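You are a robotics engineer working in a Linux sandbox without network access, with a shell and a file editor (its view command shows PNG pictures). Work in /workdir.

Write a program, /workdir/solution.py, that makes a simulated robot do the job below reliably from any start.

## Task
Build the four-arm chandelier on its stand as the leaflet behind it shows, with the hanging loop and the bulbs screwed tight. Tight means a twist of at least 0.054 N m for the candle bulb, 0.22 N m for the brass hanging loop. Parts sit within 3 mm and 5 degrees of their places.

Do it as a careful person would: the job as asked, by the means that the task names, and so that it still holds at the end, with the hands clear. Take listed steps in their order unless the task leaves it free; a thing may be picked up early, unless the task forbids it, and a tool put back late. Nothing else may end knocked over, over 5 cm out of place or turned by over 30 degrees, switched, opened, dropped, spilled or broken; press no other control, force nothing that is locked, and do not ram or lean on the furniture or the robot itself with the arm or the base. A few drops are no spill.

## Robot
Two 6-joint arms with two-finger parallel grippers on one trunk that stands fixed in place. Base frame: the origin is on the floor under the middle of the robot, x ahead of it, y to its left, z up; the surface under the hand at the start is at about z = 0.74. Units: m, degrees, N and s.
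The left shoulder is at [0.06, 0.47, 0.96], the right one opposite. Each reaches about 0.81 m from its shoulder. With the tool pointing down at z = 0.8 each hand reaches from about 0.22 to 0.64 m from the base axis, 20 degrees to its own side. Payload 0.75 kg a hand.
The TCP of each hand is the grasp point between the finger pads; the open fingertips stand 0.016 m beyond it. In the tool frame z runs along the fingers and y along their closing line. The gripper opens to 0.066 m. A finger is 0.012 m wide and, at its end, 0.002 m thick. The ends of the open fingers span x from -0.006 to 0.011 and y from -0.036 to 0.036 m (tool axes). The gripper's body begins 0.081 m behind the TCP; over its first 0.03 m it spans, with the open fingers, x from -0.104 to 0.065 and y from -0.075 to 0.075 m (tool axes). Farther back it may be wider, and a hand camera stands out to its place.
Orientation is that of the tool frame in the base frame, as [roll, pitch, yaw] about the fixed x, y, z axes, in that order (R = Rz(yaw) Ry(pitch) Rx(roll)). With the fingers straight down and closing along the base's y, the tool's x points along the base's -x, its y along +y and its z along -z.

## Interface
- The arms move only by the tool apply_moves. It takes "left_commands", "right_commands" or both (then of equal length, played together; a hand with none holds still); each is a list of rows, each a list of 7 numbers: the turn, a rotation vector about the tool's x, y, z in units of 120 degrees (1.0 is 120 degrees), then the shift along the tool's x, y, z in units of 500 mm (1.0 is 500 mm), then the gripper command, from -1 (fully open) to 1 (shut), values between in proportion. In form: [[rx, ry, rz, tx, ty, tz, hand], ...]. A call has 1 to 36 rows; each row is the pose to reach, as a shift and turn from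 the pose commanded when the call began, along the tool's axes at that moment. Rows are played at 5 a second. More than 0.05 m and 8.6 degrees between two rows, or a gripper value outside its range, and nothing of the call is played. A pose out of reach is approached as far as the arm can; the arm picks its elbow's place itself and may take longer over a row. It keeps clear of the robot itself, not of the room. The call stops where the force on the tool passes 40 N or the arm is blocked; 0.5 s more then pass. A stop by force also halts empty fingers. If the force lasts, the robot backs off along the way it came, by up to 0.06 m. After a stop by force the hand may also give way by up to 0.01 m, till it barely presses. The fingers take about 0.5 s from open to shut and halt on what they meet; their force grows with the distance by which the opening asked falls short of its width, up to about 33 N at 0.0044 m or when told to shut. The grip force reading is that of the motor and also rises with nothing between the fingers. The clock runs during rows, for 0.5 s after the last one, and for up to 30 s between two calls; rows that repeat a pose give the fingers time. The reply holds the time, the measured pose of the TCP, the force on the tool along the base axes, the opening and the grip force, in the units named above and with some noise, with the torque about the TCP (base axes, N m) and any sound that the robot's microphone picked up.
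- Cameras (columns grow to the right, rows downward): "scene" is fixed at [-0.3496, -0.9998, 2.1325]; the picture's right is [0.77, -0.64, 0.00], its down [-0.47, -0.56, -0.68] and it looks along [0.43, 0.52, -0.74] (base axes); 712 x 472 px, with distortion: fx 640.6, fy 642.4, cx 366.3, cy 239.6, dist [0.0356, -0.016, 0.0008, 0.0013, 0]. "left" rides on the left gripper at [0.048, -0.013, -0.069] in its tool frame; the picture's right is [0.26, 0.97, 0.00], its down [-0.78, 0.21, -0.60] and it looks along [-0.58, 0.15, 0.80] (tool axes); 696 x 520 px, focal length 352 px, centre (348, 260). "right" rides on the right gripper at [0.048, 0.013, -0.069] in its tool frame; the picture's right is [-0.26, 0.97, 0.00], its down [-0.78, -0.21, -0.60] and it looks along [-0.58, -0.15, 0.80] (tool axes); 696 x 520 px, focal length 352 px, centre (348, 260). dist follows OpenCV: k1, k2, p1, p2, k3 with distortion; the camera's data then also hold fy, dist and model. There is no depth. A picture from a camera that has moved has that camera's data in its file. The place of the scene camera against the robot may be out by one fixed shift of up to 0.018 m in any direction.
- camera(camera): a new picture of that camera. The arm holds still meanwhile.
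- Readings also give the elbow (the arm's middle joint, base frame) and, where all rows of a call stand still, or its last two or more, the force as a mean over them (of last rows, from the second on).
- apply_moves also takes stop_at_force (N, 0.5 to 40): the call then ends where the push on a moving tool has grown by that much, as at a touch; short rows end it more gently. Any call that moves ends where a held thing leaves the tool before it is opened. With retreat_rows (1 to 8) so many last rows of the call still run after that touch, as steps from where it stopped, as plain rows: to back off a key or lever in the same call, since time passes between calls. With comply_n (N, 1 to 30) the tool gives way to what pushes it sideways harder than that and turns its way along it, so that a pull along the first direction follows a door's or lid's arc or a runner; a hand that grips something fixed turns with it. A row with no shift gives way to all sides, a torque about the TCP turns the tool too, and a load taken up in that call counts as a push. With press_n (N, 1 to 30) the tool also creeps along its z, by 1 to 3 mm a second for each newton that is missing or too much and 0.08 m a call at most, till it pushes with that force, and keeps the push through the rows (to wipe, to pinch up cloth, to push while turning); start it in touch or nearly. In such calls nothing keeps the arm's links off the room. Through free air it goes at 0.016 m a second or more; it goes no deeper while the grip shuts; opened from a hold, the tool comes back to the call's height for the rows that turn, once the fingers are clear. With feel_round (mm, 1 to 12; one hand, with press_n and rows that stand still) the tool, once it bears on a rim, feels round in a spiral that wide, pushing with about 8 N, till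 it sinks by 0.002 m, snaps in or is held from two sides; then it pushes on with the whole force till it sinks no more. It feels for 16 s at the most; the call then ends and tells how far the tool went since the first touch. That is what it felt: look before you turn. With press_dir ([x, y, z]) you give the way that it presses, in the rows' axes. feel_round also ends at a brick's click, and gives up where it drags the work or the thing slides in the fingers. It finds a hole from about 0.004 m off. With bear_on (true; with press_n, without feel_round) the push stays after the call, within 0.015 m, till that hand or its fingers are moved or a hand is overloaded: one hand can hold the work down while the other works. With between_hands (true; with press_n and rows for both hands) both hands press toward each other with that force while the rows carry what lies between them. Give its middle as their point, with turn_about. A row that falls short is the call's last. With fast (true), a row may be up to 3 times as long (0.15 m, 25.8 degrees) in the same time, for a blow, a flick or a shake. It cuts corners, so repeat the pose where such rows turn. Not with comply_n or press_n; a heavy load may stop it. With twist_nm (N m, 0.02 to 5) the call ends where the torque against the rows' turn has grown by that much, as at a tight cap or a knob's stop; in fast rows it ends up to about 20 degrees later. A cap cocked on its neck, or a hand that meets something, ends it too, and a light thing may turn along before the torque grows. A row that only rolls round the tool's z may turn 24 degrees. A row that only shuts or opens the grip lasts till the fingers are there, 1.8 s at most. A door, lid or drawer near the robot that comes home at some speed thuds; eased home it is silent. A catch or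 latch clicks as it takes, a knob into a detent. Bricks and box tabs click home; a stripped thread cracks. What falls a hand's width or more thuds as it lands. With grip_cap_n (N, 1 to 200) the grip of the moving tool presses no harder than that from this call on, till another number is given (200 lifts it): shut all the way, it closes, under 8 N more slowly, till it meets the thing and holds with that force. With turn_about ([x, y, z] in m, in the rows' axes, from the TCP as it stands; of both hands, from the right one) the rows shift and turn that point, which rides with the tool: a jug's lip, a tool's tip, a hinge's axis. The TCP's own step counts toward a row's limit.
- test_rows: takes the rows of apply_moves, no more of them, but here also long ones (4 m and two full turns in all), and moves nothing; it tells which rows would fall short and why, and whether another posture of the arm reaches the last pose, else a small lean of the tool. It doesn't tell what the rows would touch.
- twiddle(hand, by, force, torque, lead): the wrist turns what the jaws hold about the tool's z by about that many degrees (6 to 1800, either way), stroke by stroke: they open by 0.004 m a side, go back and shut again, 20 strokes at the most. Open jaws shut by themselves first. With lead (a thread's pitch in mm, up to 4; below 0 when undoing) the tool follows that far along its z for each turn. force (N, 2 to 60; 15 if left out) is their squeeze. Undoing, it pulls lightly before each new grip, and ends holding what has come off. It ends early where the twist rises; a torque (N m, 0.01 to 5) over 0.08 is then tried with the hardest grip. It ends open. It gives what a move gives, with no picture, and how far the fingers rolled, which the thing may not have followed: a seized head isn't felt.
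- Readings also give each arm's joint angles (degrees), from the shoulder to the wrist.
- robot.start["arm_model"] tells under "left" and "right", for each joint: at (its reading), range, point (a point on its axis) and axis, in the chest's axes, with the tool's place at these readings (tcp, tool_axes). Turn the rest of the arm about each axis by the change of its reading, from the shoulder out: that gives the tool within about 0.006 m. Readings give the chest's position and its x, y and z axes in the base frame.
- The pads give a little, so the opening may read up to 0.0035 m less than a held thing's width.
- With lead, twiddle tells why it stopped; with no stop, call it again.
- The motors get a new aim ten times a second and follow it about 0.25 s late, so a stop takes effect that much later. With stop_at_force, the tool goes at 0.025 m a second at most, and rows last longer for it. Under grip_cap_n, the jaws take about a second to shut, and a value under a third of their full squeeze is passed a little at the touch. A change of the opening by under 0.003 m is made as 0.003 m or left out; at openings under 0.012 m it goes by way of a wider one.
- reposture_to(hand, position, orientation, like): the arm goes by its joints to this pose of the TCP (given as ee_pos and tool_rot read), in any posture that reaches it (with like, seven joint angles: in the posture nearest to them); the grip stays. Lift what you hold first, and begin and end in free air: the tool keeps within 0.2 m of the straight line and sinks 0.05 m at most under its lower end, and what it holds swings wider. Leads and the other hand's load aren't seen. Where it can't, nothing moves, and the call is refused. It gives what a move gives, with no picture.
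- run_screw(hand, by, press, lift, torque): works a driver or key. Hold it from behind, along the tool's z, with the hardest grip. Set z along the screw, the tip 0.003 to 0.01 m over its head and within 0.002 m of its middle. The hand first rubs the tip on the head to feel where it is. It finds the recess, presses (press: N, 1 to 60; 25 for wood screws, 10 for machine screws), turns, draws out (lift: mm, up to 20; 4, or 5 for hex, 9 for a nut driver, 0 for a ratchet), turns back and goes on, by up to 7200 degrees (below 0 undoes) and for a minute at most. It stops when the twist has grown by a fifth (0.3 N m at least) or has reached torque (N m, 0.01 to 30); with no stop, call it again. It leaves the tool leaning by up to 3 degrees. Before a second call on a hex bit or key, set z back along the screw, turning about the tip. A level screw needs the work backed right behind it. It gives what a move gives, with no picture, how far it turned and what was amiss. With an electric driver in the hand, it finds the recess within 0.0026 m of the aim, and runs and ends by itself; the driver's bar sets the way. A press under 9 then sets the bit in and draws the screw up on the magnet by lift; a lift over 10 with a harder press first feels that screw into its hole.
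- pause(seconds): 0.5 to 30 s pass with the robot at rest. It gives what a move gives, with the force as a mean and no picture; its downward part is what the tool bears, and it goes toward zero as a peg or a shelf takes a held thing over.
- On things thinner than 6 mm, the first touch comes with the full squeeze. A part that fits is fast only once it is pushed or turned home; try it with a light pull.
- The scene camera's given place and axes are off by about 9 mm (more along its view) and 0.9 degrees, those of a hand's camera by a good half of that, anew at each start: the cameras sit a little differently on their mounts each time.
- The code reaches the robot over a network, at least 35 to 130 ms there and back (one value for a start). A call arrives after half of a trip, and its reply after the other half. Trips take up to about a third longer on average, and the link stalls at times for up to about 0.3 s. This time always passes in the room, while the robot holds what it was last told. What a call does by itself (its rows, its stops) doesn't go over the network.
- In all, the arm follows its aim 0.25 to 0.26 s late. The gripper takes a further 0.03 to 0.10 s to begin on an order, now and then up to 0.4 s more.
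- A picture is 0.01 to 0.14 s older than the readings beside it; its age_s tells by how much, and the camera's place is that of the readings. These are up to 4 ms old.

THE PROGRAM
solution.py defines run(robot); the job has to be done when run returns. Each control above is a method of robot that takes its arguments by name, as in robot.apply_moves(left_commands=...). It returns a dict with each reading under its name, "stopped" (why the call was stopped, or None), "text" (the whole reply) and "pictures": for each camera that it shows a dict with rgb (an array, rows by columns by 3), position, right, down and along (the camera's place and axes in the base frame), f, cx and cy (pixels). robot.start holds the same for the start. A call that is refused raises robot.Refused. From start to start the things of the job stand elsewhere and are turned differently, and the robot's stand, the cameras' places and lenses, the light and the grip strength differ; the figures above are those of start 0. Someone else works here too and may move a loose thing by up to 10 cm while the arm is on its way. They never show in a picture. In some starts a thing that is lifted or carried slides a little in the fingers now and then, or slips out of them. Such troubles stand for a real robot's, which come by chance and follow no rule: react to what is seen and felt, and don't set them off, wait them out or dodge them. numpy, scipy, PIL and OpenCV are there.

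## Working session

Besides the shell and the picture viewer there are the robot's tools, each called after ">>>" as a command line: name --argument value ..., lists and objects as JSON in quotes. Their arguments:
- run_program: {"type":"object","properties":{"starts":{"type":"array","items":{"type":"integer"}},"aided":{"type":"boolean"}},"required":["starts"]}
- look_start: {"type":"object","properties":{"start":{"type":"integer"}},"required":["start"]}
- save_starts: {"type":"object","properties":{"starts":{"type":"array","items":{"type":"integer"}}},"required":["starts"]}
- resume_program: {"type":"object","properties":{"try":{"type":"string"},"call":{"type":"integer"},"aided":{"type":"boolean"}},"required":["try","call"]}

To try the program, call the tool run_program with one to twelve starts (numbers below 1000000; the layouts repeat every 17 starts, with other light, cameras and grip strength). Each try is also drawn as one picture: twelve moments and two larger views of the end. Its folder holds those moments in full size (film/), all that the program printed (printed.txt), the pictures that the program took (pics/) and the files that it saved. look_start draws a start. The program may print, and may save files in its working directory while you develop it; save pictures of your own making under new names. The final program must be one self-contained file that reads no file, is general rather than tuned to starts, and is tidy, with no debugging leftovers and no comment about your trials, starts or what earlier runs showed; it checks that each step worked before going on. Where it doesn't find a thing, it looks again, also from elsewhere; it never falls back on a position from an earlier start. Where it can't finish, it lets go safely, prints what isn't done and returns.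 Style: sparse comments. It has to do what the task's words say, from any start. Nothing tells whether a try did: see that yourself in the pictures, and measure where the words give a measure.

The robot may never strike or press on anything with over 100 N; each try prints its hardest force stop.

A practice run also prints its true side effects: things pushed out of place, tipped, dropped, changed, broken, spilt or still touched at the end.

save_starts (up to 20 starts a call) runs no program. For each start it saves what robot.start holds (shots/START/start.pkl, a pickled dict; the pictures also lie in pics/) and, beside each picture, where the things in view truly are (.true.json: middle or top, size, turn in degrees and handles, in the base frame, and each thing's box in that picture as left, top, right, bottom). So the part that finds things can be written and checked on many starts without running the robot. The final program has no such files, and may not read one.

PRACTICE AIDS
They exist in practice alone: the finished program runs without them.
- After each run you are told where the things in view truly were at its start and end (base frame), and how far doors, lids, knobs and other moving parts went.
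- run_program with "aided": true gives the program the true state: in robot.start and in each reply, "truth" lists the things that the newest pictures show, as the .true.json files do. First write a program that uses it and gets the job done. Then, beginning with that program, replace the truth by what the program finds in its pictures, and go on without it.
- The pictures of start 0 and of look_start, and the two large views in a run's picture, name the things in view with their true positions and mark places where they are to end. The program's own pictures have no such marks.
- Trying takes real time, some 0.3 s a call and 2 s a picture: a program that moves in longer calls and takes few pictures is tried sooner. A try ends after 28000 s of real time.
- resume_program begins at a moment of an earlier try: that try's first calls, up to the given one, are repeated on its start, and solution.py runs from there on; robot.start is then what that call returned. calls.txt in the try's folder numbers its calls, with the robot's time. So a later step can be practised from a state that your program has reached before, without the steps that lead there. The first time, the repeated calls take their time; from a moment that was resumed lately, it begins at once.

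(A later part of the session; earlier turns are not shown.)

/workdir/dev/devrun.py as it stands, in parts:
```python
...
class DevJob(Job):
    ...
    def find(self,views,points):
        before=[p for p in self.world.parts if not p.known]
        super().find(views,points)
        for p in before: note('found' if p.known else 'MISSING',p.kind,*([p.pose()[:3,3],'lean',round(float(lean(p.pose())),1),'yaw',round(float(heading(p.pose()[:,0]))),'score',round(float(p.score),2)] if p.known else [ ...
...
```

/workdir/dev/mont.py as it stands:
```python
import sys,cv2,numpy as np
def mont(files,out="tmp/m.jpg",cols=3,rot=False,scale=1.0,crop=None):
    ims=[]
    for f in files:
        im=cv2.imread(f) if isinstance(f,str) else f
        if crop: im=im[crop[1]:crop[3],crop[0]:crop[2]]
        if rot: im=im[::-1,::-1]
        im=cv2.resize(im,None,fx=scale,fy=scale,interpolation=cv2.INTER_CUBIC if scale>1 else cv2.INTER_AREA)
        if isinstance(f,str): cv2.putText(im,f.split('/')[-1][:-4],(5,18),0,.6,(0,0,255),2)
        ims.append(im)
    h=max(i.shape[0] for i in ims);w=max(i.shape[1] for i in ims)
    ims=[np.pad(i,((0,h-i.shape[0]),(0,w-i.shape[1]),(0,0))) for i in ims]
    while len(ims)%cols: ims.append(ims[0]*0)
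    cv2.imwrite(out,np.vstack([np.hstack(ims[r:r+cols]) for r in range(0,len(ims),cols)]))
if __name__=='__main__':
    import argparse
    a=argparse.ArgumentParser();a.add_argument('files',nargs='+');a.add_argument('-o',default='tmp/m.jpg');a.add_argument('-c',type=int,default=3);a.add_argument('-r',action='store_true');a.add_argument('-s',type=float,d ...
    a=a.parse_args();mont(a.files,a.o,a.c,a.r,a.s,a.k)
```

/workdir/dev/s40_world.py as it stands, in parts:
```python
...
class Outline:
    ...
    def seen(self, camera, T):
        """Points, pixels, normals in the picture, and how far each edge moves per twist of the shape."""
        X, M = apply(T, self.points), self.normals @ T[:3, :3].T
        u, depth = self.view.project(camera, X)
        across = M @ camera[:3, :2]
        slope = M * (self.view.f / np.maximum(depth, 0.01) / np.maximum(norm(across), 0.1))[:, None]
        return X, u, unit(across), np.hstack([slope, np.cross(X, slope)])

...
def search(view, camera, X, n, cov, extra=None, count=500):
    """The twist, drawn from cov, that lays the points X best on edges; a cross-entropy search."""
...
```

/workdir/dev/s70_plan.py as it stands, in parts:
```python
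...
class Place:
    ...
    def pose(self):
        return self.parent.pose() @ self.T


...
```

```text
truly, at the end (base frame, m): brass chandelier body middle [0.412, -0.191, 0.848], turned -35.0 degrees; curved brass arm middle [0.486, -0.088, 0.761], turned 153.0 degrees; brass drip pan middle [0.583, -0.333, 0.759], turned 69.0 degrees; ivory candle sleeve middle [0.573, -0.496, 0.772], turned 88.0 degrees; curved brass arm middle [0.27, -0.003, 0.009], turned -58.0 degrees; brass drip pan middle [0.461, -0.627, 0.747], turned -47.0 degrees; ivory candle sleeve middle [0.39, -0.532, 0.753], turned 180.0 degrees; curved brass arm middle [0.383, -0.374, 0.009], turned -160.0 degrees; brass drip pan middle [0.553, -0.561, 0.747], turned 119.0 degrees; ivory candle sleeve middle [0.505, -0.381, 0.772], turned -173.0 degrees; curved brass arm middle [0.035, -0.184, 0.055], turned -22.0 degrees; brass drip pan middle [0.637, -0.242, 0.759], turned 48.0 degrees; ivory candle sleeve middle [0.477, -0.544, 0.753], turned -2.0 degrees; brass clamping plate middle [0.379, 0.077, 0.758], turned -90.0 degrees; teal baluster middle [0.344, -0.036, 0.778], turned -156.0 degrees; amber bead middle [0.408, -0.036, 0.767], turned -78.0 degrees
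#476]      settle [-1.55  -1.029 -1.075] q [ 0.19  0.16 -0.06  0.15  0.19  0.29]
[1089 #477]      settle [ 0.626 -0.509  1.484] q [-0.08 -0.3   0.22  0.26 -0.41 -0.48]
[1090 #478]      settle [ 0.174 -0.428  1.555] q [ 0.1  -0.31  0.22 -0.28 -0.26  0.11]
[1091 #479]      settle [-0.01  -1.431  1.966] q [ 0.13 -0.3   0.08  0.1  -0.1  -0.26]
[1092 #480] shut 0.0024 width 0.0166 for 0.0180
[1094 #482]    look 482 left tra0.49 arm0.51
[1094 #482] watch arm 0.5105 [-2.3  0.7  2.6 -2.1 -2.5  0.2]
[1094 #482] CHECKPOINT mount arm 0
[1094 #482] deliver arm left 2.0000 meet
[1094 #482] meet 0.4563 [0.293 0.013 0.855] 2.4579
[1099 #484]    look 484 left tra0.72 arm0.12 arm0.63
[1099 #484] watch arm 0.6257 [-0.4  0.3 -0.   0.  -1.   1. ]
[1099 #484] plan arm right cost 0.0019 take 0.0019 grip 19 fit
[1103 #486]    look 486 right tra0.58 bod0.65 arm0.81 arm0.24 pla0.94 bal0.68 pan0.81 sle0.81
[1103 #486] grasp arm support 0.2352 moved [-0.  0.  0. -0.  0.  0.]
[1105 #487]      settle [ 0.407  0.993 -0.154] q [ 0.01  0.12 -0.16  0.03 -0.1  -0.05]
[1106 #488]      settle [-0.071 -0.117  0.951] q [-0.01 -0.18  0.1   0.03 -0.07 -0.07]
[1108 #489] shut 0.0010 width 0.0177 for 0.0184
[1110 #491] STOP apply_moves {} None | t: 1110.1 left_ee_pos: [0.2645, 0.012, 0.8779] left_tool_rot: [-83.0, 87.9, -66.8] left_ft_force: [5.5, -20.9, -7.2] left_wrist_torque: [-0.04, 0.03, -0.31] left_width: 0.0294 left_grip_force: 1.8 left_joint angles: [88.6, 57.5, 0
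[1113 #493] STOP apply_moves {} stopped in row 6 (left hand): the force on the tool passed its limit at 40 N (the readings are from after the stop); the commanded pose is now the measured one | t: 1112.6 left_ee_pos: [0.2647, 0.0541, 0.9635] left_tool_rot: [133.2, 87.2, 148.0] left_ft_force: [-0.8, 12.4, 2.1] left_wrist_torque: [0.1, -0.15, 0.34] left_width: 0.0325 left_grip_force: 0.0 left_joint angles: [88.6, 38.5, 0.0
Trying again: the hand was stopped on its way.
[1113 #493] CHECKPOINT mount arm 0
[1113 #493] deliver arm right 0.0000 fit
Trying again: the arm slipped out of the fingers.
[1123 #497] CHECKPOINT mount arm 0
[1123 #497] plan arm left cost 3.3210 take 1.3210 grip 130 meet
[1130 #500]    look 500 left tra0.62 arm0.03
[1130 #500] grasp arm support 0.0337 moved [-0. -0. -0.  0.  0. -0.]
Trying again: the arm is not where it was.
Giving up: the next arm cannot be fitted.
[1130 #500] CHECKPOINT end
Not fitted: 4 x arm, 1 x plate, 1 x baluster, 1 x bead, 1 x loop, 4 x pan, 4 x sleeve, 4 x bulb.
[1134 #501] cpu 376.4187

start 12: the program ran to its end; ended at 1263 s after 679 calls; force stops 0; side effects: none; picture: runs/023_start12/film.png
truly, at the start (base frame, m): brass chandelier body middle [0.491, -0.073, 0.848], turned 156.0 degrees; curved brass arm middle [0.325, 0.26, 0.793], turned -90.0 degrees; brass drip pan middle [0.313, -0.261, 0.759], turned -177.0 degrees; ivory candle sleeve middle [0.418, -0.484, 0.754], turned -6.0 degrees; curved brass arm middle [0.4, 0.259, 0.793], turned -90.0 degrees; brass drip pan middle [0.349, 0.045, 0.759], turned 0.0 degrees; ivory candle sleeve middle [0.328, -0.456, 0.76], turned 73.0 degrees; curved brass arm middle [0.475, 0.259, 0.793], turned -90.0 degrees; brass drip pan middle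 [0.296, -0.147, 0.759], turned -78.0 degrees; ivory candle sleeve middle [0.373, -0.296, 0.772], turned -76.0 degrees; curved brass arm middle [0.549, 0.259, 0.793], turned -90.0 degrees; brass drip pan middle [0.576, -0.246, 0.759], turned 165.0 degrees; ivory candle sleeve middle [0.502, -0.467, 0.753], turned -180.0 degrees; brass clamping plate middle [0.324, 0.133, 0.758], turned -90.0 degrees; teal baluster middle [0.399, 0.132, 0.778], turned -90.0 degrees; amber bead middle [0.289, -0.023, 0.767], turned 164.0 degrees
truly, at the end (base frame, m): brass chandelier body middle [0.38, -0.166, 0.848], turned 157.0 degrees; curved brass arm middle [0.308, -0.194, 0.855], turned -159.0 degrees; brass drip pan middle [0.268, -0.208, 0.86], turned -102.0 degrees; ivory candle sleeve middle [0.422, -0.278, 0.877], turned -104.0 degrees; curved brass arm middle [0.352, -0.094, 0.855], turned 111.0 degrees; brass drip pan middle [0.338, -0.054, 0.86], turned 106.0 degrees; ivory candle sleeve middle [0.268, -0.209, 0.877], turned 47.0 degrees; curved brass arm middle [0.452, -0.138, 0.855], turned 20.0 degrees; brass drip pan middle [0.491, -0.124, 0.86], turned 13.0 degrees; ivory candle sleeve middle [0.337, -0.055, 0.877], turned 39.0 degrees; curved brass arm middle [0.407, -0.238, 0.855], turned -70.0 degrees; brass drip pan middle [0.423, -0.277, 0.86], turned 103.0 degrees; ivory candle sleeve middle [0.492, -0.124, 0.877], turned -151.0 degrees; brass clamping plate middle [0.379, -0.166, 0.846], turned 20.0 degrees; teal baluster middle [0.38, -0.166, 0.878], turned -53.0 degrees; amber bead middle [0.38, -0.166, 0.919], turned -168.0 degrees
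738 -1.757] q [-0.02  0.04  0.31 -0.12 -0.13 -0.25]
[1182 #642] shut 0.0024 width 0.0330 for 0.0356
[1184 #644]    look 644 right tra0.76 bul0.86
[1184 #644] watch bulb 0.8583 [-1.   0.3  0.3 -0.4 -1.  -0.1]
[1184 #644] CHECKPOINT mount bulb 3
[1184 #644] deliver bulb right 0.1564 fit
[1189 #646]    look 646 right tra0.38 bod0.82 arm0.72 arm0.61 pla0.82 pan0.46 pan0.46 sle0.66 bul0.91 bul0.82
[1189 #646] watch bulb 0.8199 [ 0.1 -0.1 -0.1  0.1  0.   0.2]
[1191 #647]      settle [-0.114  0.125  4.089] q [ 0.04 -0.69  0.5  -0.07 -0.4   0.15]
[1192 #648]      settle [ 0.465 -0.505  2.11 ] q [-0.02 -0.6   0.71 -0.13 -0.61 -0.05]
[1192 #649]    look 649 right tra0.26 bod0.85 arm0.74 arm0.65 pla0.80 pan0.43 pan0.45 pan0.55 sle0.62 sle0.65 bul0.88 bul0.86
[1192 #649] watch bulb 0.8599 [ 0.   0.   0.  -0.  -0.1  0. ]
[1194 #650]      settle [-0.074 -0.147 -1.175] q [-0.1   0.07  0.09  0.26 -0.03  0.05]
[1195 #651]      settle [1.29  1.578 7.397] q [ 0.06  0.12 -1.64 -0.02  0.86 -0.1 ]
[1196 #652]      settle [1.584 1.675 6.994] q [ 0.04  0.19 -1.71 -0.02  0.83  0.08]
[1197 #653]      settle [1.582 1.571 6.795] q [ 0.04  0.16 -1.62 -0.02  0.77  0.07]
[1198 #654] probe bulb 0 miss 0.0072 depth 0.0089
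[1200 #655] down bulb height 0.0021 drop 0
[1210 #659]      settle [ 0.11  -1.304 -1.056] q [-0.13 -0.41  0.96  0.05 -0.7  -0.13]
[1212 #660]      settle [-0.964  0.01  -2.844] q [ 0.06 -0.08  0.69  0.02 -0.45 -0.02]
[1213 #661]      settle [ 0.305 -0.399 -2.479] q [-0.09  0.23  0.05  0.11 -0.08 -0.04]
[1214 #662]      settle [ 0.271 -0.031  6.323] q [-0.05 -0.72  0.12  0.08 -0.08 -0.18]
[1223 #665] stroke 0 turned 592.4886 twist 0.0038 free True z 0.9266
[1240 #669] stroke 1 turned 904.7811 twist 0.0753 free True z 0.9233
[1253 #673] STOP apply_moves {'twist_nm': 0.06} stopped in row 19 (right hand): the torque grew by the amount asked; the commanded pose is now the measured one | t: 1253.2 left_ee_pos: [0.24, 0.4341, 1.0613] left_tool_rot: [175.8, 0.4, 162.7] left_ft_force: [0.6, 0.2, -0.2] left_wrist_torque: [-0.02, 0.0, 0.02] left_width: 0.0488 left_grip_force: 0.1 left_joint angles: [15.8, -33.9, 0.0, 1
[1253 #673] stroke 2 turned 1083.1085 twist -0.1208 free False z 0.9227
[1255 #674]   step 0.5284 lag 2.6105 q5 28.8185 0.0297 [ 0.489 -0.134  0.923]
[1258 #677]    look 677 right tra0.61 arm0.81 pan0.43 pan0.23 sle0.37 bul0.84
[1258 #677] rests bulb 0 0.8374 [-0.5 -0.2  2.   0.1 -0.6 -0. ]
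[1258 #677] CHECKPOINT end
The chandelier is built.
[1263 #679] cpu 150.1605

start 16: the program ran to its end; ended at 789 s after 295 calls; force stops 0; side effects: none; picture: runs/023_start16/film.png
truly, at the start (base frame, m): brass chandelier body middle [0.342, -0.101, 0.848], turned 129.0 degrees; curved brass arm middle [0.307, 0.224, 0.793], turned 90.0 degrees; brass drip pan middle [0.324, -0.25, 0.759], turned -91.0 degrees; ivory candle sleeve middle [0.323, -0.33, 0.772], turned -91.0 degrees; curved brass arm middle [0.407, 0.246, 0.793], turned -91.0 degrees; brass drip pan middle [0.399, -0.251, 0.759], turned -91.0 degrees; ivory candle sleeve middle [0.446, -0.455, 0.772], turned 153.0 degrees; curved brass arm middle [0.482, 0.244, 0.793], turned -91.0 degrees; brass drip pan middle [0.474, -0.252, 0.759], turned -91.0 degrees; ivory candle sleeve middle [0.465, -0.307, 0.772], turned -175.0 degrees; curved brass arm middle [0.555, 0.243, 0.793], turned -91.0 degrees; brass drip pan middle [0.582, -0.034, 0.759], turned 154.0 degrees; ivory candle sleeve middle [0.597, -0.334, 0.772], turned -10.0 degrees; brass clamping plate middle [0.292, 0.125, 0.758], turned -7.0 degrees; teal baluster middle [0.361, 0.07, 0.778], turned 1.0 degrees; amber bead middle [0.499, 0.08, 0.767], turned -83.0 degrees
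truly, at the end (base frame, m): brass chandelier body middle [0.348, -0.133, 0.848], turned 140.0 degrees; curved brass arm middle [0.268, -0.053, 0.759], turned 50.0 degrees; brass drip pan middle [0.55, -0.271, 0.759], turned -107.0 degrees; ivory candle sleeve middle [0.323, -0.33, 0.772], turned -91.0 degrees; curved brass arm middle [0.287, -0.024, 0.755], turned -11.0 degrees; brass drip pan middle [0.496, -0.497, 0.747], turned 25.0 degrees; ivory candle sleeve middle [0.446, -0.455, 0.772], turned 153.0 degrees; curved brass arm middle [0.342, -0.053, 0.821], turned 91.0 degrees; brass drip pan middle [0.474, -0.252, 0.759], turned -91.0 degrees; ivory candle sleeve middle [0.465, -0.307, 0.772], turned -175.0 degrees; curved brass arm middle [0.262, -0.077, 0.764], turned 58.0 degrees; brass drip pan middle [0.582, -0.034, 0.759], turned 154.0 degrees; ivory candle sleeve middle [0.597, -0.334, 0.772], turned -10.0 degrees; brass clamping plate middle [0.292, 0.125, 0.758], turned -7.0 degrees; teal baluster middle [0.362, 0.07, 0.778], turned 1.0 degrees; amber bead middle [0.499, 0.08, 0.767], turned -83.0 degrees
 fin0.99 fin0.81
[ 737 #285]    look 270 left tra0.63 pla0.91 bal0.91 bea0.97 fin0.99 fin0.99
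[ 737 #285]    look 281 right tra0.66 pan0.69 pan0.73 pan0.67 pan0.79 sle0.79 sle0.92 sle0.96 sle0.89 bul0.98 bul0.98 bul0.98 bul0.87 fin0.99 fin0.99
[ 737 #285]    look 272 left tra0.60 bea0.95 loo0.84 pan0.78 fin0.99 fin0.98
[ 737 #285]    look 283 right tra0.78 bea0.76 loo0.83 pan0.63 pan0.69 pan0.73 pan0.78 sle0.89 sle0.85 sle0.97 bul0.94 bul0.89 bul0.84 fin0.98 fin1.00
[ 737 #285]    look 285 right tra0.80 bod0.79 arm0.43 pan0.79 pan0.74 pan0.81 sle0.80 sle0.90 sle0.89 bul0.94 bul0.98 bul0.99 bul0.86 fin0.99 fin1.00
[ 737 #285] MISSING arm
[ 737 #285] CHECKPOINT mount arm 0
[ 737 #285] plan arm left cost 5.1704 take 3.1704 grip 132 meet
[ 776 #287] STOP apply_moves {} None | t: 775.9 left_ee_pos: [0.2397, -0.1003, 0.8109] left_tool_rot: [-168.7, -28.0, -28.8] left_ft_force: [-2.5, 21.1, 2.8] left_wrist_torque: [-0.13, 0.13, -0.02] left_width: 0.0279 left_grip_force: 0.0 left_joint angles: [81.9, 55.8,
Trying again: the hand was stopped on its way.
[ 776 #287] CHECKPOINT mount arm 0
[ 776 #287] plan arm left cost 5.1704 take 3.1704 grip 132 meet
[ 778 #289] STOP apply_moves {} None | t: 778.0 left_ee_pos: [0.2391, -0.1039, 0.8082] left_tool_rot: [-168.4, -28.4, -29.9] left_ft_force: [-0.8, 17.0, 4.4] left_wrist_torque: [0.27, 0.2, 0.19] left_width: 0.0275 left_grip_force: 0.1 left_joint angles: [82.1, 56.6, 0.
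Trying again: the hand was stopped on its way.
[ 778 #289] CHECKPOINT mount arm 0
[ 778 #289] plan arm left cost 5.1704 take 3.1704 grip 132 meet
[ 780 #291] STOP apply_moves {} None | t: 779.8 left_ee_pos: [0.2392, -0.1067, 0.8084] left_tool_rot: [-168.4, -28.6, -30.5] left_ft_force: [-1.1, 20.8, 5.2] left_wrist_torque: [0.09, 0.21, 0.08] left_width: 0.0275 left_grip_force: 0.1 left_joint angles: [82.1, 57.0, 0
Trying again: the hand was stopped on its way.
[ 780 #291] CHECKPOINT mount arm 0
[ 780 #291] plan arm left cost 5.1704 take 3.1704 grip 132 meet
[ 782 #293] STOP apply_moves {} None | t: 781.6 left_ee_pos: [0.2392, -0.1094, 0.8089] left_tool_rot: [-168.5, -28.8, -30.9] left_ft_force: [-1.3, 23.4, 4.6] left_wrist_torque: [-0.07, 0.05, -0.08] left_width: 0.0275 left_grip_force: 0.1 left_joint angles: [82.2, 57.3,
Trying again: the hand was stopped on its way.
Giving up: the next arm cannot be fitted.
[ 782 #293] CHECKPOINT end
Not fitted: 4 x arm, 1 x plate, 1 x baluster, 1 x bead, 1 x loop, 4 x pan, 4 x sleeve, 4 x bulb.
[ 789 #295] cpu 498.2036
```

```bash
cd /workdir; cat > dev/lg.sh <<'EOF'
#!/bin/bash
# lg.sh run start [from to] : compact log
f=/workdir/runs/$1_start$2/log.txt; [ -f $f ] || f=/workdir/runs/$1_start$2/printed.txt
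awk -v a=${3:-0} -v b=${4:-99999} '{ if (match($0,/#[0-9]+\]/)) n=substr($0,RSTART+1,RLENGTH-2)+0; if (n>=a && n<=b) print }' $f | grep -v -E "${X:-   look |  settle |CHECKPOINT|watch [a-z]+ 0.[5-9]|room }" | sed -e 's/(the readings are from after the stop)//; s/; the commanded pose.*//; s/| t: .*//; s/\(\.[0-9][0-9][0-9]\)0\b/\1/g; s/  */ /g' | cut -c1-${W:-150}
EOF
chmod +x dev/lg.sh; dev/lg.sh 023 1 | head -90
```

```text
[ 45 #28] found body [ 0.5 -0.102 0.752] lean 0.300 yaw 45 score 0.600
[ 45 #28] found arm [0.486 0.146 0.751] lean 0.600 yaw 83 score 0.770
[ 45 #28] found arm [0.407 0.258 0.753] lean 1.200 yaw -90 score 0.750
[ 45 #28] found arm [0.332 0.258 0.753] lean 1.100 yaw -89 score 0.740
[ 45 #28] found arm [0.557 0.259 0.752] lean 0.400 yaw -90 score 0.720
[ 45 #28] found plate [0.333 0.082 0.753] lean 0.100 yaw 0 score 0.860
[ 45 #28] found baluster [ 0.315 -0.01 0.755] lean 25.300 yaw 7 score 0.440
[ 45 #28] found bead [0.483 0.083 0.752] lean 0.900 yaw 0 score 0.720
[ 45 #28] found loop [0.558 0.083 0.751] lean 0.600 yaw 90 score 0.650
[ 45 #28] found pan [ 0.329 -0.133 0.753] lean 0.700 yaw -6 score 0.830
[ 45 #28] found pan [ 0.563 -0.247 0.751] lean 0.900 yaw -9 score 0.810
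[ 45 #28] found pan [ 0.486 -0.287 0.751] lean 0.900 yaw -2 score 0.790
[ 45 #28] found pan [ 0.383 -0.23 0.752] lean 1.200 yaw 7 score 0.750
[ 45 #28] found sleeve [ 0.596 -0.373 0.75 ] lean 0.100 yaw 6 score 0.830
[ 45 #28] found sleeve [ 0.37 -0.382 0.752] lean 0.400 yaw -3 score 0.750
[ 45 #28] found sleeve [ 0.486 -0.368 0.751] lean 0.300 yaw -13 score 0.740
[ 45 #28] found sleeve [ 0.43 -0.515 0.74 ] lean 0.900 yaw -5 score 0.700
[ 45 #28] found bulb [ 0.561 -0.438 0.751] lean 0.700 yaw -12 score 0.860
[ 45 #28] found bulb [ 0.411 -0.438 0.753] lean 0.900 yaw -6 score 0.820
[ 45 #28] found bulb [ 0.486 -0.438 0.752] lean 0.700 yaw -11 score 0.820
[ 45 #28] found bulb [ 0.336 -0.439 0.753] lean 0.900 yaw -6 score 0.800
[ 45 #28] berth [ 0.365 -0.163 0.752] from [ 0.5 -0.102 0.752] cost 1.6765
[ 45 #28] plan pan right cost 3.4396 take 0.0001 grip 4 put
[ 79 #30] grasp pan support 0.7525 moved [-0.7 2.6 -0. -0.1 0.1 0. ]
[ 85 #34] shut 0.0003 width 0.0528 for 0.054
[ 86 #36] deliver pan right 3.4408 put
[ 98 #40] down pan height -0.001 drop 0
[ 101 #43] rests pan 0 0.7447 [-0.1 0.3 -1.9 0.4 0.3 -0. ]
[ 101 #43] plan pan right cost 3.3496 take 0.0004 grip 4 put
[ 108 #45] grasp pan support 0.801 moved [ 0.9 0.6 -0.1 -0. -0.1 0. ]
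[ 112 #48] shut 0.0006 width 0.0522 for 0.054
[ 114 #50] deliver pan right inf None
Trying again: the pan cannot be brought to its place as it is held.
[ 114 #50] deliver pan right inf None
Trying again: the pan cannot be brought to its place as it is held.
[ 114 #50] deliver pan right inf None
Trying again: the pan cannot be brought to its place as it is held.
[ 114 #50] deliver pan right inf None
Trying again: the pan cannot be brought to its place as it is held.
[ 114 #50] deliver pan right inf None
Trying again: the pan cannot be brought to its place as it is held.
[ 114 #50] deliver pan right inf None
Trying again: the pan cannot be brought to its place as it is held.
[ 114 #50] deliver pan right inf None
Trying again: the pan cannot be brought to its place as it is held.
[ 114 #50] drag 0.0602 right 14.7268 turn 44.8584 yaw to be 90.1897
[ 126 #52] grasp body support 0.4004 moved [ 5.6 0.8 -0. -0. 0. 1.9]
Trying again: the body is not where it was.
[ 137 #58] found body [ 0.5 -0.102 0.755] lean 3.400 yaw 46 score 0.730
[ 137 #58] berth [ 0.365 -0.163 0.752] from [ 0.5 -0.102 0.755] cost 1.2751
[ 137 #58] deliver pan right inf None
Trying again: the pan cannot be brought to its place as it is held.
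[ 137 #58] deliver pan right inf None
Trying again: the pan cannot be brought to its place as it is held.
[ 137 #58] deliver pan right inf None
Trying again: the pan cannot be brought to its place as it is held.
[ 137 #58] deliver pan right inf None
Trying again: the pan cannot be brought to its place as it is held.
[ 137 #58] deliver pan right inf None
Trying again: the pan cannot be brought to its place as it is held.
[ 137 #58] deliver pan right inf None
Trying again: the pan cannot be brought to its place as it is held.
[ 137 #58] deliver pan right inf None
Trying again: the pan cannot be brought to its place as it is held.
[ 137 #58] deliver pan right inf None
Trying again: the pan cannot be brought to its place as it is held.
[ 137 #58] drag 0.0377 right 11.6389 turn 44.5796 yaw to be 90.1954
[ 160 #61] grasp body support 0.1448 moved [ 0. -0. -0. 0. 0. 0.]
Trying again: the body is not where it was.
[ 171 #67] MISSING body
[ 189 #73] MISSING body
[ 217 #85] found body [ 0.504 -0.101 0.752] lean 0.200 yaw 46 score 0.760
[ 217 #85] berth [ 0.365 -0.163 0.752] from [ 0.504 -0.101 0.752] cost 1.287
[ 217 #85] deliver pan right inf None
Trying again: the pan cannot be brought to its place as it is held.
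[ 217 #85] deliver pan right inf None
Trying again: the pan cannot be brought to its place as it is held.
[ 217 #85] deliver pan right inf None
Trying again: the pan cannot be brought to its place as it is held.
[ 217 #85] deliver pan right inf None
Trying again: the pan cannot be brought to its place as it is held.
[ 217 #85] deliver pan right inf None
Trying again: the pan cannot be brought to its place as it is held.
[ 217 #85] deliver pan right inf None
Trying again: the pan cannot be brought to its place as it is held.
[ 217 #85] deliver pan right inf None
Trying again: the pan cannot be brought to its place as it is held.
[ 217 #85] deliver pan right inf None
Trying again: the pan cannot be brought to its place as it is held.
[ 217 #85] drag 0.0611 right 14.836 turn 44.2691 yaw to be 90.1966
```

```bash
cd /workdir; cat > dev/lg.py <<'EOF'
import sys,re,os,glob
r,s=sys.argv[1:3];a=int(sys.argv[3]) if len(sys.argv)>3 else 0;b=int(sys.argv[4]) if len(sys.argv)>4 else 99999
d=glob.glob(f'/workdir/runs/{r}_start{s}*')[0] if not os.path.exists(f'/workdir/runs/{r}_start{s}') else f'/workdir/runs/{r}_start{s}'
f=d+'/log.txt' if os.path.exists(d+'/log.txt') else d+'/printed.txt'
X=os.environ.get('X',r'   look |  settle |CHECKPOINT|watch [a-z]+ 0.[5-9]|room |found .* lean [0-2]\.|grasp \w+ support 0.[6-9]|shut 0.00[01]|down |rests \w+ 0 0.[5-9]|probe \w+ 0 miss 0.00[01]')
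n=0;seen=[]
for l in open(f):
    m=re.search(r'#(\d+)\]',l)
    if m:n=int(m.group(1))
    if not a<=n<=b or (X and re.search(X,l)): continue
    l=re.sub(r'\(the readings are from after the stop\)|; the commanded pose[^|]*|\| t: .*|the force on the tool passed its limit|apply_moves \{\} ','',l.rstrip())
    l=re.sub(r'^\[ *\d+ (#\d+)\]',r'\1',l);l=re.sub(r'(\.\d\d\d)\d',r'\1',l);l=re.sub(' +',' ',l).replace('[ ','[').replace(' ]',']')
    if l in seen[-4:]: continue
    seen.append(l);print(l[:int(os.environ.get('W',150))])
EOF
rm dev/lg.sh; for s in 3 5; do echo "=== $s"; python dev/lg.py 023 $s | head -75; done
```

```text
=== 3
#28 found sleeve [0.645 -0.373 0.751] lean 88.400 yaw 49 score 0.730
#28 berth [0.356 -0.144 0.752] from [0.492 -0.054 0.752] cost 1.935
#28 plan baluster right cost 3.244 take 0.000 grip 11 put
#37 deliver baluster right 3.244 put
#45 rests baluster 1 0.831 [-0.6 0.6 2. -1.2 -0.2 -0.]
#45 plan pan right cost 3.356 take 0.000 grip 4 put
#52 deliver pan right 3.361 put
#59 drag 0.060 right 14.779 turn -41.941 yaw to be 2.718
#66 shut 0.003 width 0.009 for 0.009
#68 lag [-0.007 -0.001 -0.]
#77 berth [0.356 -0.149 0.752] from [0.364 -0.146 0.752] cost 0.667
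#77 drag 0.061 right 14.826 turn 41.131 yaw to be 92.285
#84 shut 0.005 width 0.019 for 0.009
Trying again: the body was not gripped well.
#92 berth [0.356 -0.149 0.752] from [0.364 -0.145 0.752] cost 0.666
#92 drag 0.061 right 14.874 turn 41.212 yaw to be 92.280
#94 grasp body support 0.118 moved [-0. 0. 0. -0. -0. -0.]
Trying again: the body is not where it was.
#100 berth [0.356 -0.149 0.752] from [0.371 -0.15 0.752] cost 0.685
#100 drag 0.061 right 14.813 turn 34.206 yaw to be 92.278
#108 shut 0.004 width 0.009 for 0.009
#109 lag [-0.003 -0.001 -0.]
#118 plan arm left cost 0.304 take 0.054 grip 18 fit
#126 deliver arm left 0.227 fit
#135 probe arm 0 miss 0.002 depth 0.011
#139 plan arm left cost 0.932 take 0.073 grip 20 fit
#147 deliver arm left 0.736 fit
#160 plan arm left cost 2.987 take 0.987 grip 101 meet
#170 deliver arm left 2.000 meet
#170 meet 0.229 [0.338 0.052 0.802] 1.724
#172 plan arm right cost 0.002 take 0.002 grip 19 fit
#185 deliver arm right 0.000 fit
#199 plan arm left cost 3.092 take 1.080 grip 101 meet
#202 grasp arm support 0.033 moved [-0. 0. -0. 0. 0. 0.]
Trying again: the arm is not where it was.
#208 MISSING arm
#214 MISSING arm
#239 MISSING arm
#265 found arm [0.525 0.272 0.788] lean 99.600 yaw -37 score 0.480
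#265 plan arm left cost 2.349 take 0.338 grip 141 meet
#268 grasp arm support 0.539 moved [1. -0.9 -0.1 0.3 -0. 1.3]
#272 deliver arm left 2.011 meet
#272 meet 0.929 [0.328 0.04 0.916] 6.326
#273 STOP None 
Trying again: the hand was stopped on its way.
#273 deliver arm left 2.011 meet
#273 meet 0.834 [0.293 0.003 0.867] 20.596
#275 STOP None 
#275 deliver arm left 2.011 meet
#275 meet 0.847 [0.295 0.036 0.916] 6.329
#278 plan arm right cost 0.053 take 0.042 grip 19 fit
#280 grasp arm support 0.412 moved [-0.8 0.6 -0.9 0.5 -0.6 -0.2]
#287 STOP None 
#289 STOP stopped in row 4 (left hand): at 40 N (hand on the robot's body)
Trying again: the hand was stopped on its way.
#289 deliver arm right 0.012 fit
#291 STOP stopped in row 4 (left hand): at 40 N 
#291 deliver arm right 0.012 fit
#293 STOP stopped in row 4 (left hand): at 40 N 
Trying again: the hand was stopped on its way.
#293 deliver arm right 0.012 fit
#295 STOP stopped in row 4 (left hand): at 40 N 
#295 deliver arm right 0.012 fit
#297 STOP stopped in row 4 (left hand): at 40 N 
Trying again: the hand was stopped on its way.
#297 deliver arm right 0.012 fit
#299 STOP stopped in row 4 (left hand): at 40 N 
#299 deliver arm right 0.012 fit
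#300 REFUSED reposture_to it found no way there; nothing moved
#301 STOP stopped in row 4 (left hand): at 40 N 
Trying again: the hand was stopped on its way.
#301 deliver arm right 0.012 fit
#302 REFUSED reposture_to it found no way there; nothing moved
#303 STOP stopped in row 4 (left hand): at 40 N 
#303 deliver arm right 0.012 fit
=== 5
#28 found sleeve [0.616 -0.333 0.749] lean 89.400 yaw 90 score 0.670
#28 berth [0.359 -0.152 0.752] from [0.487 -0.067 0.752] cost 2.474
#28 plan plate right cost 3.444 take 0.000 grip 3 put
#37 deliver plate right 3.444 put
#43 plan baluster right cost 3.432 take 0.000 grip 11 put
#46 grasp baluster support 0.477 moved [-2.3 1.6 0.3 0.1 -0. -0.1]
#51 deliver baluster right 3.434 put
#58 plan pan right cost 3.306 take 0.000 grip 4 put
#68 deliver pan right 3.310 put
#75 drag 0.059 right 14.671 turn -24.279 yaw to be 1.738
#82 shut 0.004 width 0.009 for 0.009
#83 lag [-0.007 0.001 -0.]
#92 plan arm left cost 0.580 take 0.204 grip 58 fit
#95 grasp arm support 0.086 moved [-0. -0. -0. 0. -0. 0.]
Trying again: the arm is not where it was.
#95 plan arm left cost 0.298 take 0.001 grip 19 fit
#101 deliver arm left 0.212 fit
#103 watch arm 0.445 [-0.1 0.1 -0.3 -0.2 0.1 0.1]
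#108 watch arm 0.432 [-0.1 0.1 -0. -0.1 0.3 0.3]
#116 rests arm 0 0.283 [0. 0. 0. 0. 0. 0.]
#118 rests arm 1 0.129 [0. 0. 0. 0. 0. 0.]
#120 rests arm 2 0.208 [0. 0. 0. 0. 0. 0.]
Trying again: the arm does not sit right.
#120 plan arm left cost 0.503 take 0.000 grip 19 fit
#128 deliver arm left 0.317 fit
#137 probe arm 0 miss 0.006 depth 0.005
#141 rests arm 0 0.134 [0. 0. 0. 0. 0. 0.]
#143 rests arm 1 0.121 [0. 0. 0. 0. 0. 0.]
#145 rests arm 2 0.156 [0. 0. 0. 0. 0. 0.]
Trying again: the arm does not sit right.
#145 plan arm left cost 0.505 take 0.000 grip 19 fit
#152 shut 0.003 width 0.017 for 0.018
#154 deliver arm left 0.457 fit
#176 found arm [0.437 -0.073 0.759] lean 96.500 yaw -176 score 0.680
#176 found arm [0.335 0.014 0.757] lean 90.300 yaw -104 score 0.630
#176 MISSING arm
#182 MISSING arm
#188 MISSING arm
#214 MISSING arm
#240 MISSING arm
#240 plan arm left cost 2.869 take 0.560 grip 55 fit
#242 STOP None 
Trying again: the hand was stopped on its way.
#242 plan arm left cost 2.869 take 0.560 grip 55 fit
#244 STOP None 
#244 plan arm left cost 2.869 take 0.560 grip 55 fit
#246 STOP None 
Trying again: the hand was stopped on its way.
#246 plan arm left cost 2.869 take 0.560 grip 55 fit
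#248 STOP None 
#248 plan arm left cost 2.869 take 0.560 grip 55 fit
#250 STOP None 
Trying again: the hand was stopped on its way.
#250 plan arm left cost 2.869 take 0.560 grip 55 fit
#252 STOP None 
#252 plan arm left cost 2.869 take 0.560 grip 55 fit
#254 STOP None 
Trying again: the hand was stopped on its way.
#254 plan arm left cost 2.869 take 0.560 grip 55 fit
#256 STOP None 
#256 plan arm left cost 2.869 take 0.560 grip 55 fit
#258 STOP None 
Trying again: the hand was stopped on its way.
#258 plan arm left cost 2.869 take 0.560 grip 55 fit
#260 STOP None 
#260 plan arm left cost 2.869 take 0.560 grip 55 fit
#262 STOP None 
Trying again: the hand was stopped on its way.
#262 plan arm left cost 2.869 take 0.560 grip 55 fit
#264 STOP None 
#264 plan arm left cost 2.869 take 0.560 grip 55 fit
#266 STOP None 
Trying again: the hand was stopped on its way.
Giving up: the next arm cannot be fitted.
Not fitted: 3 x arm, 1 x plate, 1 x baluster, 1 x bead, 1 x loop, 4 x pan, 4 x sleeve, 4 x bulb.
```

```bash
cd /workdir; cat > tmp/c1.py <<'EOF'
import pickle,re,glob,collections
import numpy as np
for d in sorted(glob.glob('/workdir/runs/023_*')):
    L=pickle.load(open(d+'/log.pkl','rb'));last=None
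    for n,name,kw,r in L:
        if 'as far as the arm' in r['text'] or (r.get('stopped') and 'twist_nm' not in kw):
            s='left' if 'left_commands' in kw else 'right'
            if last and n-last<=4: last=n;continue
            last=n
            t=r['text'];i=t.find('chest axes');t=t[t.find(']]',i)+2:].strip().replace('\n',' ')
            print(d[-7:],n,s,np.round(r[s+'_ee_pos'],3),np.round(r[s+'_joint angles']).astype(int),(r['stopped'] or '')[:130].replace('the force on the tool passed its limit','').replace('(the readings are from after the stop)',''),'|',t[:170])
EOF
python tmp/c1.py
```

```text
_start1 94 right [ 0.508 -0.114  0.868] [ 42  46   0  56 -10  73  58] stopped in row 2 (right hand): the held thing left the tool; the commanded pose is now the measured one | stopped in row 2 (right hand): the held thing left the tool; the commanded pose is now the measured one
_start1 126 right [ 0.42  -0.578  0.757] [-10  31   0 111 -17  45 -52] stopped in row 27 (right hand):  at 46 N ; the command | stops so far: 1, the hardest at 46 N stopped in row 27 (right hand): the force on the tool passed its limit at 46 N (the readings are from after the stop); the commanded 
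start10 87 right [ 0.49  -0.056  0.87 ] [ 48  49   0  51 -13  71  54] stopped in row 4 (right hand):  at 40 N ; the commande | stops so far: 1, the hardest at 40 N stopped in row 4 (right hand): the force on the tool passed its limit at 40 N (the readings are from after the stop); the commanded p
start10 106 right [ 0.362 -0.162  0.871] [ 46  14   0 110   0  40   1] stopped in row 3 (right hand): the held thing left the tool; the commanded pose is now the measured one | stops so far: 1, the hardest at 40 N stopped in row 3 (right hand): the held thing left the tool; the commanded pose is now the measured one
start11 71 right [ 0.351 -0.627  0.754] [-26  30   0 115  -5  49 -22] stopped in row 18 (right hand):  at 48 N ; the command | stops so far: 1, the hardest at 48 N stopped in row 18 (right hand): the force on the tool passed its limit at 48 N (the readings are from after the stop); the commanded 
start11 491 left [0.264 0.012 0.878] [ 89  58   0  73 -80 101 133]  | stops so far: 3, the hardest at 48 N
start16 287 left [ 0.24  -0.1    0.811] [  82   56    0   53  -32   67 -112]  | 
_start2 124 left [0.289 0.065 0.87 ] [ 82  36   0  94 -61  74 -45]  | 
_start3 273 left [0.338 0.061 0.923] [  78   49    0   98 -107  101  -39]  | 
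_start3 287 left [0.301 0.056 0.92 ] [ 84  51   0  88 -93 105 -35]  | 
_start4 87 right [ 0.5   -0.054  0.865] [ 47  52   0  46 -11  73  50] stopped in row 4 (right hand): the held thing left the tool; the commanded pose is now the measured one | stopped in row 4 (right hand): the held thing left the tool; the commanded pose is now the measured one
_start4 366 right [0.288 0.048 0.969] [  82   54    0   84 -128  100 -148]  | 
_start4 882 right [0.324 0.037 0.794] [ 72  55   0  57 -31  69 -78]  | 
_start5 242 left [0.273 0.013 0.832] [ 80  37   0  90 -51  59 -57]  | 
_start6 145 left [0.243 0.016 0.87 ] [ 87  30   0 106 -77  56 -47]  | 
_start6 193 left [0.233 0.007 0.885] [ 90  32   0 102 -77  63 -47]  | 
_start6 230 left [ 0.246 -0.002  0.885] [ 88  33   0 100 -78  62 -49]  | 
_start7 352 right [ 0.214 -0.29   0.845] [ 55  22   0 116  -6  84  10]  | 
_start8 307 right [ 0.277 -0.62   0.934] [-37  -8   0 125   4  70 -37] stopped in row 22 (right hand):  at 57 N ; the command | stops so far: 1, the hardest at 57 N stopped in row 22 (right hand): the force on the tool passed its limit at 57 N (the readings are from after the stop); the commanded 
_start8 348 right [ 0.275 -0.632  0.936] [-48  -8   0 126  16  69  28] stopped in row 9 (right hand):  at 51 N ; the commande | stops so far: 2, the hardest at 57 N stopped in row 9 (right hand): the force on the tool passed its limit at 51 N (the readings are from after the stop); the commanded p
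_start8 378 right [ 0.302 -0.622  0.91 ] [-32   0   0 121   1  68  31] stopped in row 17 (right hand):  at 57 N ; the command | stops so far: 9, the hardest at 66 N stopped in row 17 (right hand): the force on the tool passed its limit at 57 N (the readings are from after the stop); the commanded 
_start8 384 right [ 0.283 -0.622  0.911] [-31  -5   0 126  -5  65 -43] stopped in row 27 (right hand):  at 50 N ; the command | stops so far: 10, the hardest at 66 N stopped in row 27 (right hand): the force on the tool passed its limit at 50 N (the readings are from after the stop); the commanded
_start8 398 right [ 0.302 -0.623  0.911] [-32   0   0 121   0  68  32] stopped in row 17 (right hand):  at 58 N ; the command | stops so far: 13, the hardest at 66 N stopped in row 17 (right hand): the force on the tool passed its limit at 58 N (the readings are from after the stop); the commanded
_start8 408 right [ 0.288 -0.615  0.903] [-31  -3   0 125  -2  65  17] stopped in row 17 (right hand):  at 40 N ; the command | stops so far: 15, the hardest at 66 N stopped in row 17 (right hand): the force on the tool passed its limit at 40 N (the readings are from after the stop); the commanded
```

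```bash
cd /workdir; ls runs/023_start8/film runs/023_start8/pics | head -30; python dev/mont.py runs/023_start8/pics/000_scene.png runs/023_start1/pics/000_scene.png runs/023_start11/pics/000_scene.png runs/023_start2/pics/000_scene.png -c 2
```

```text
runs/023_start8/film:
00_0s.png
01_26s.png
02_80s.png
03_112s.png
04_148s.png
05_202s.png
06_253s.png
07_317s.png
08_396s.png
09_558s.png
10_693s.png
11_827s.png

runs/023_start8/pics:
000_left.json
000_left.png
000_right.json
000_right.png
000_scene.json
000_scene.png
006_left.json
006_left.png
008_left.json
008_left.png
011_left.json
011_left.png
013_left.json
013_left.png
016_left.json
```

View /workdir/tmp/m.jpg

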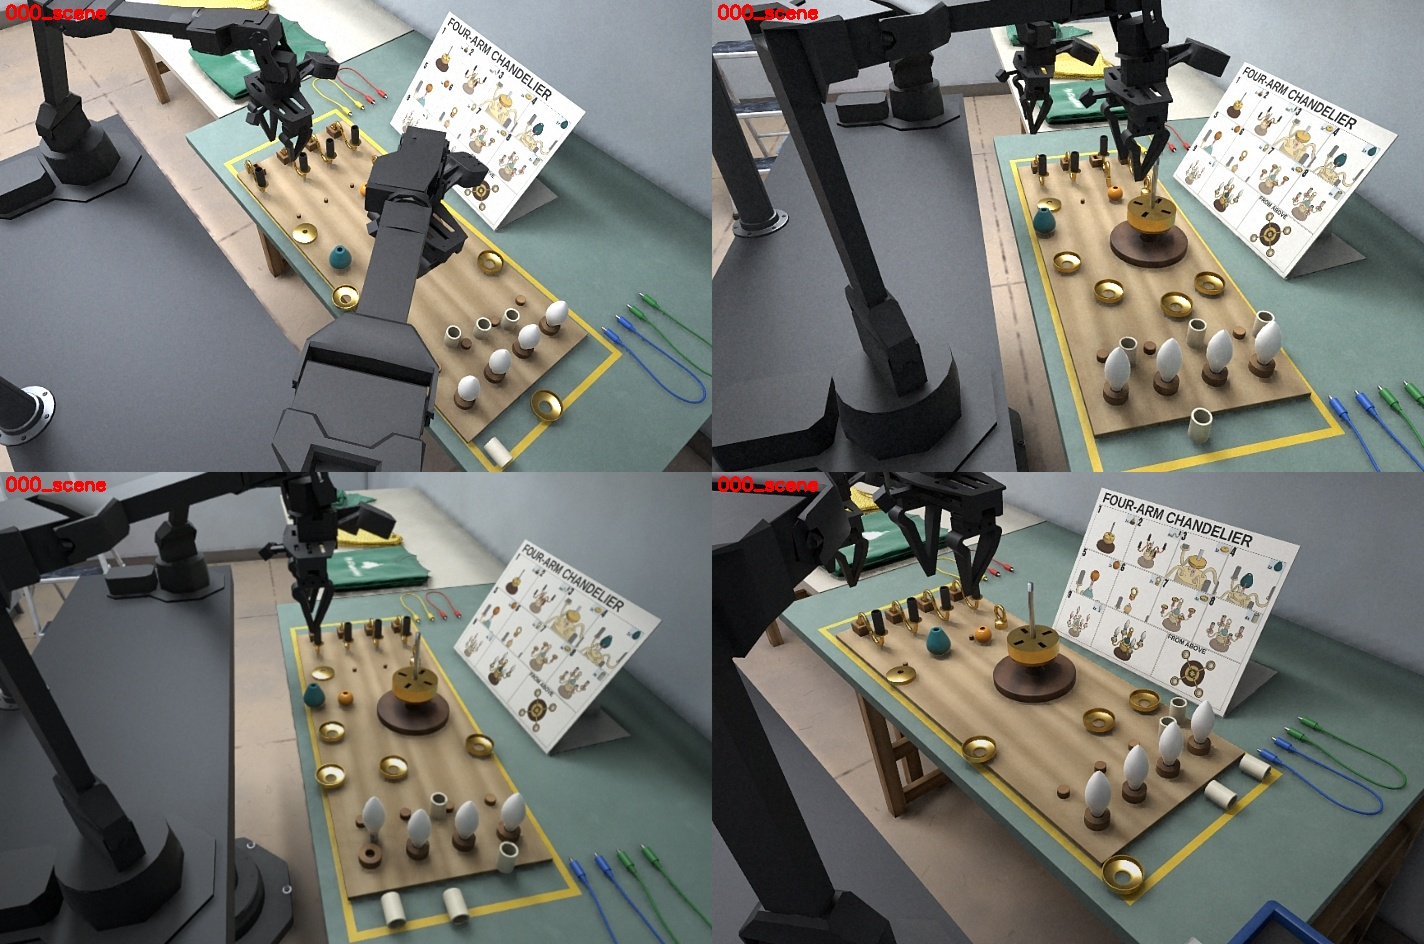

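```bash
cd /workdir; python dev/mont.py runs/023_start8/film/10_693s.png runs/023_start8/film/11_827s.png runs/023_start1/film/1[01]*.png -c 2; cat runs/023_start8/pics/000_scene.json | tr -d ' \n' | cut -c1-400
```

```text
{"position":[0.0339,-0.5264,1.6155],"right":[0.7783,-0.6279,0.0],"down":[-0.5102,-0.6324,-0.583],"along":[0.366,0.4537,-0.8125],"f":493.6,"cx":366.3,"cy":239.6,"fy":495.0,"dist":[0.0356,-0.016,0.0008,0.0013,0],"model":"radial","age_s":0.107}
```

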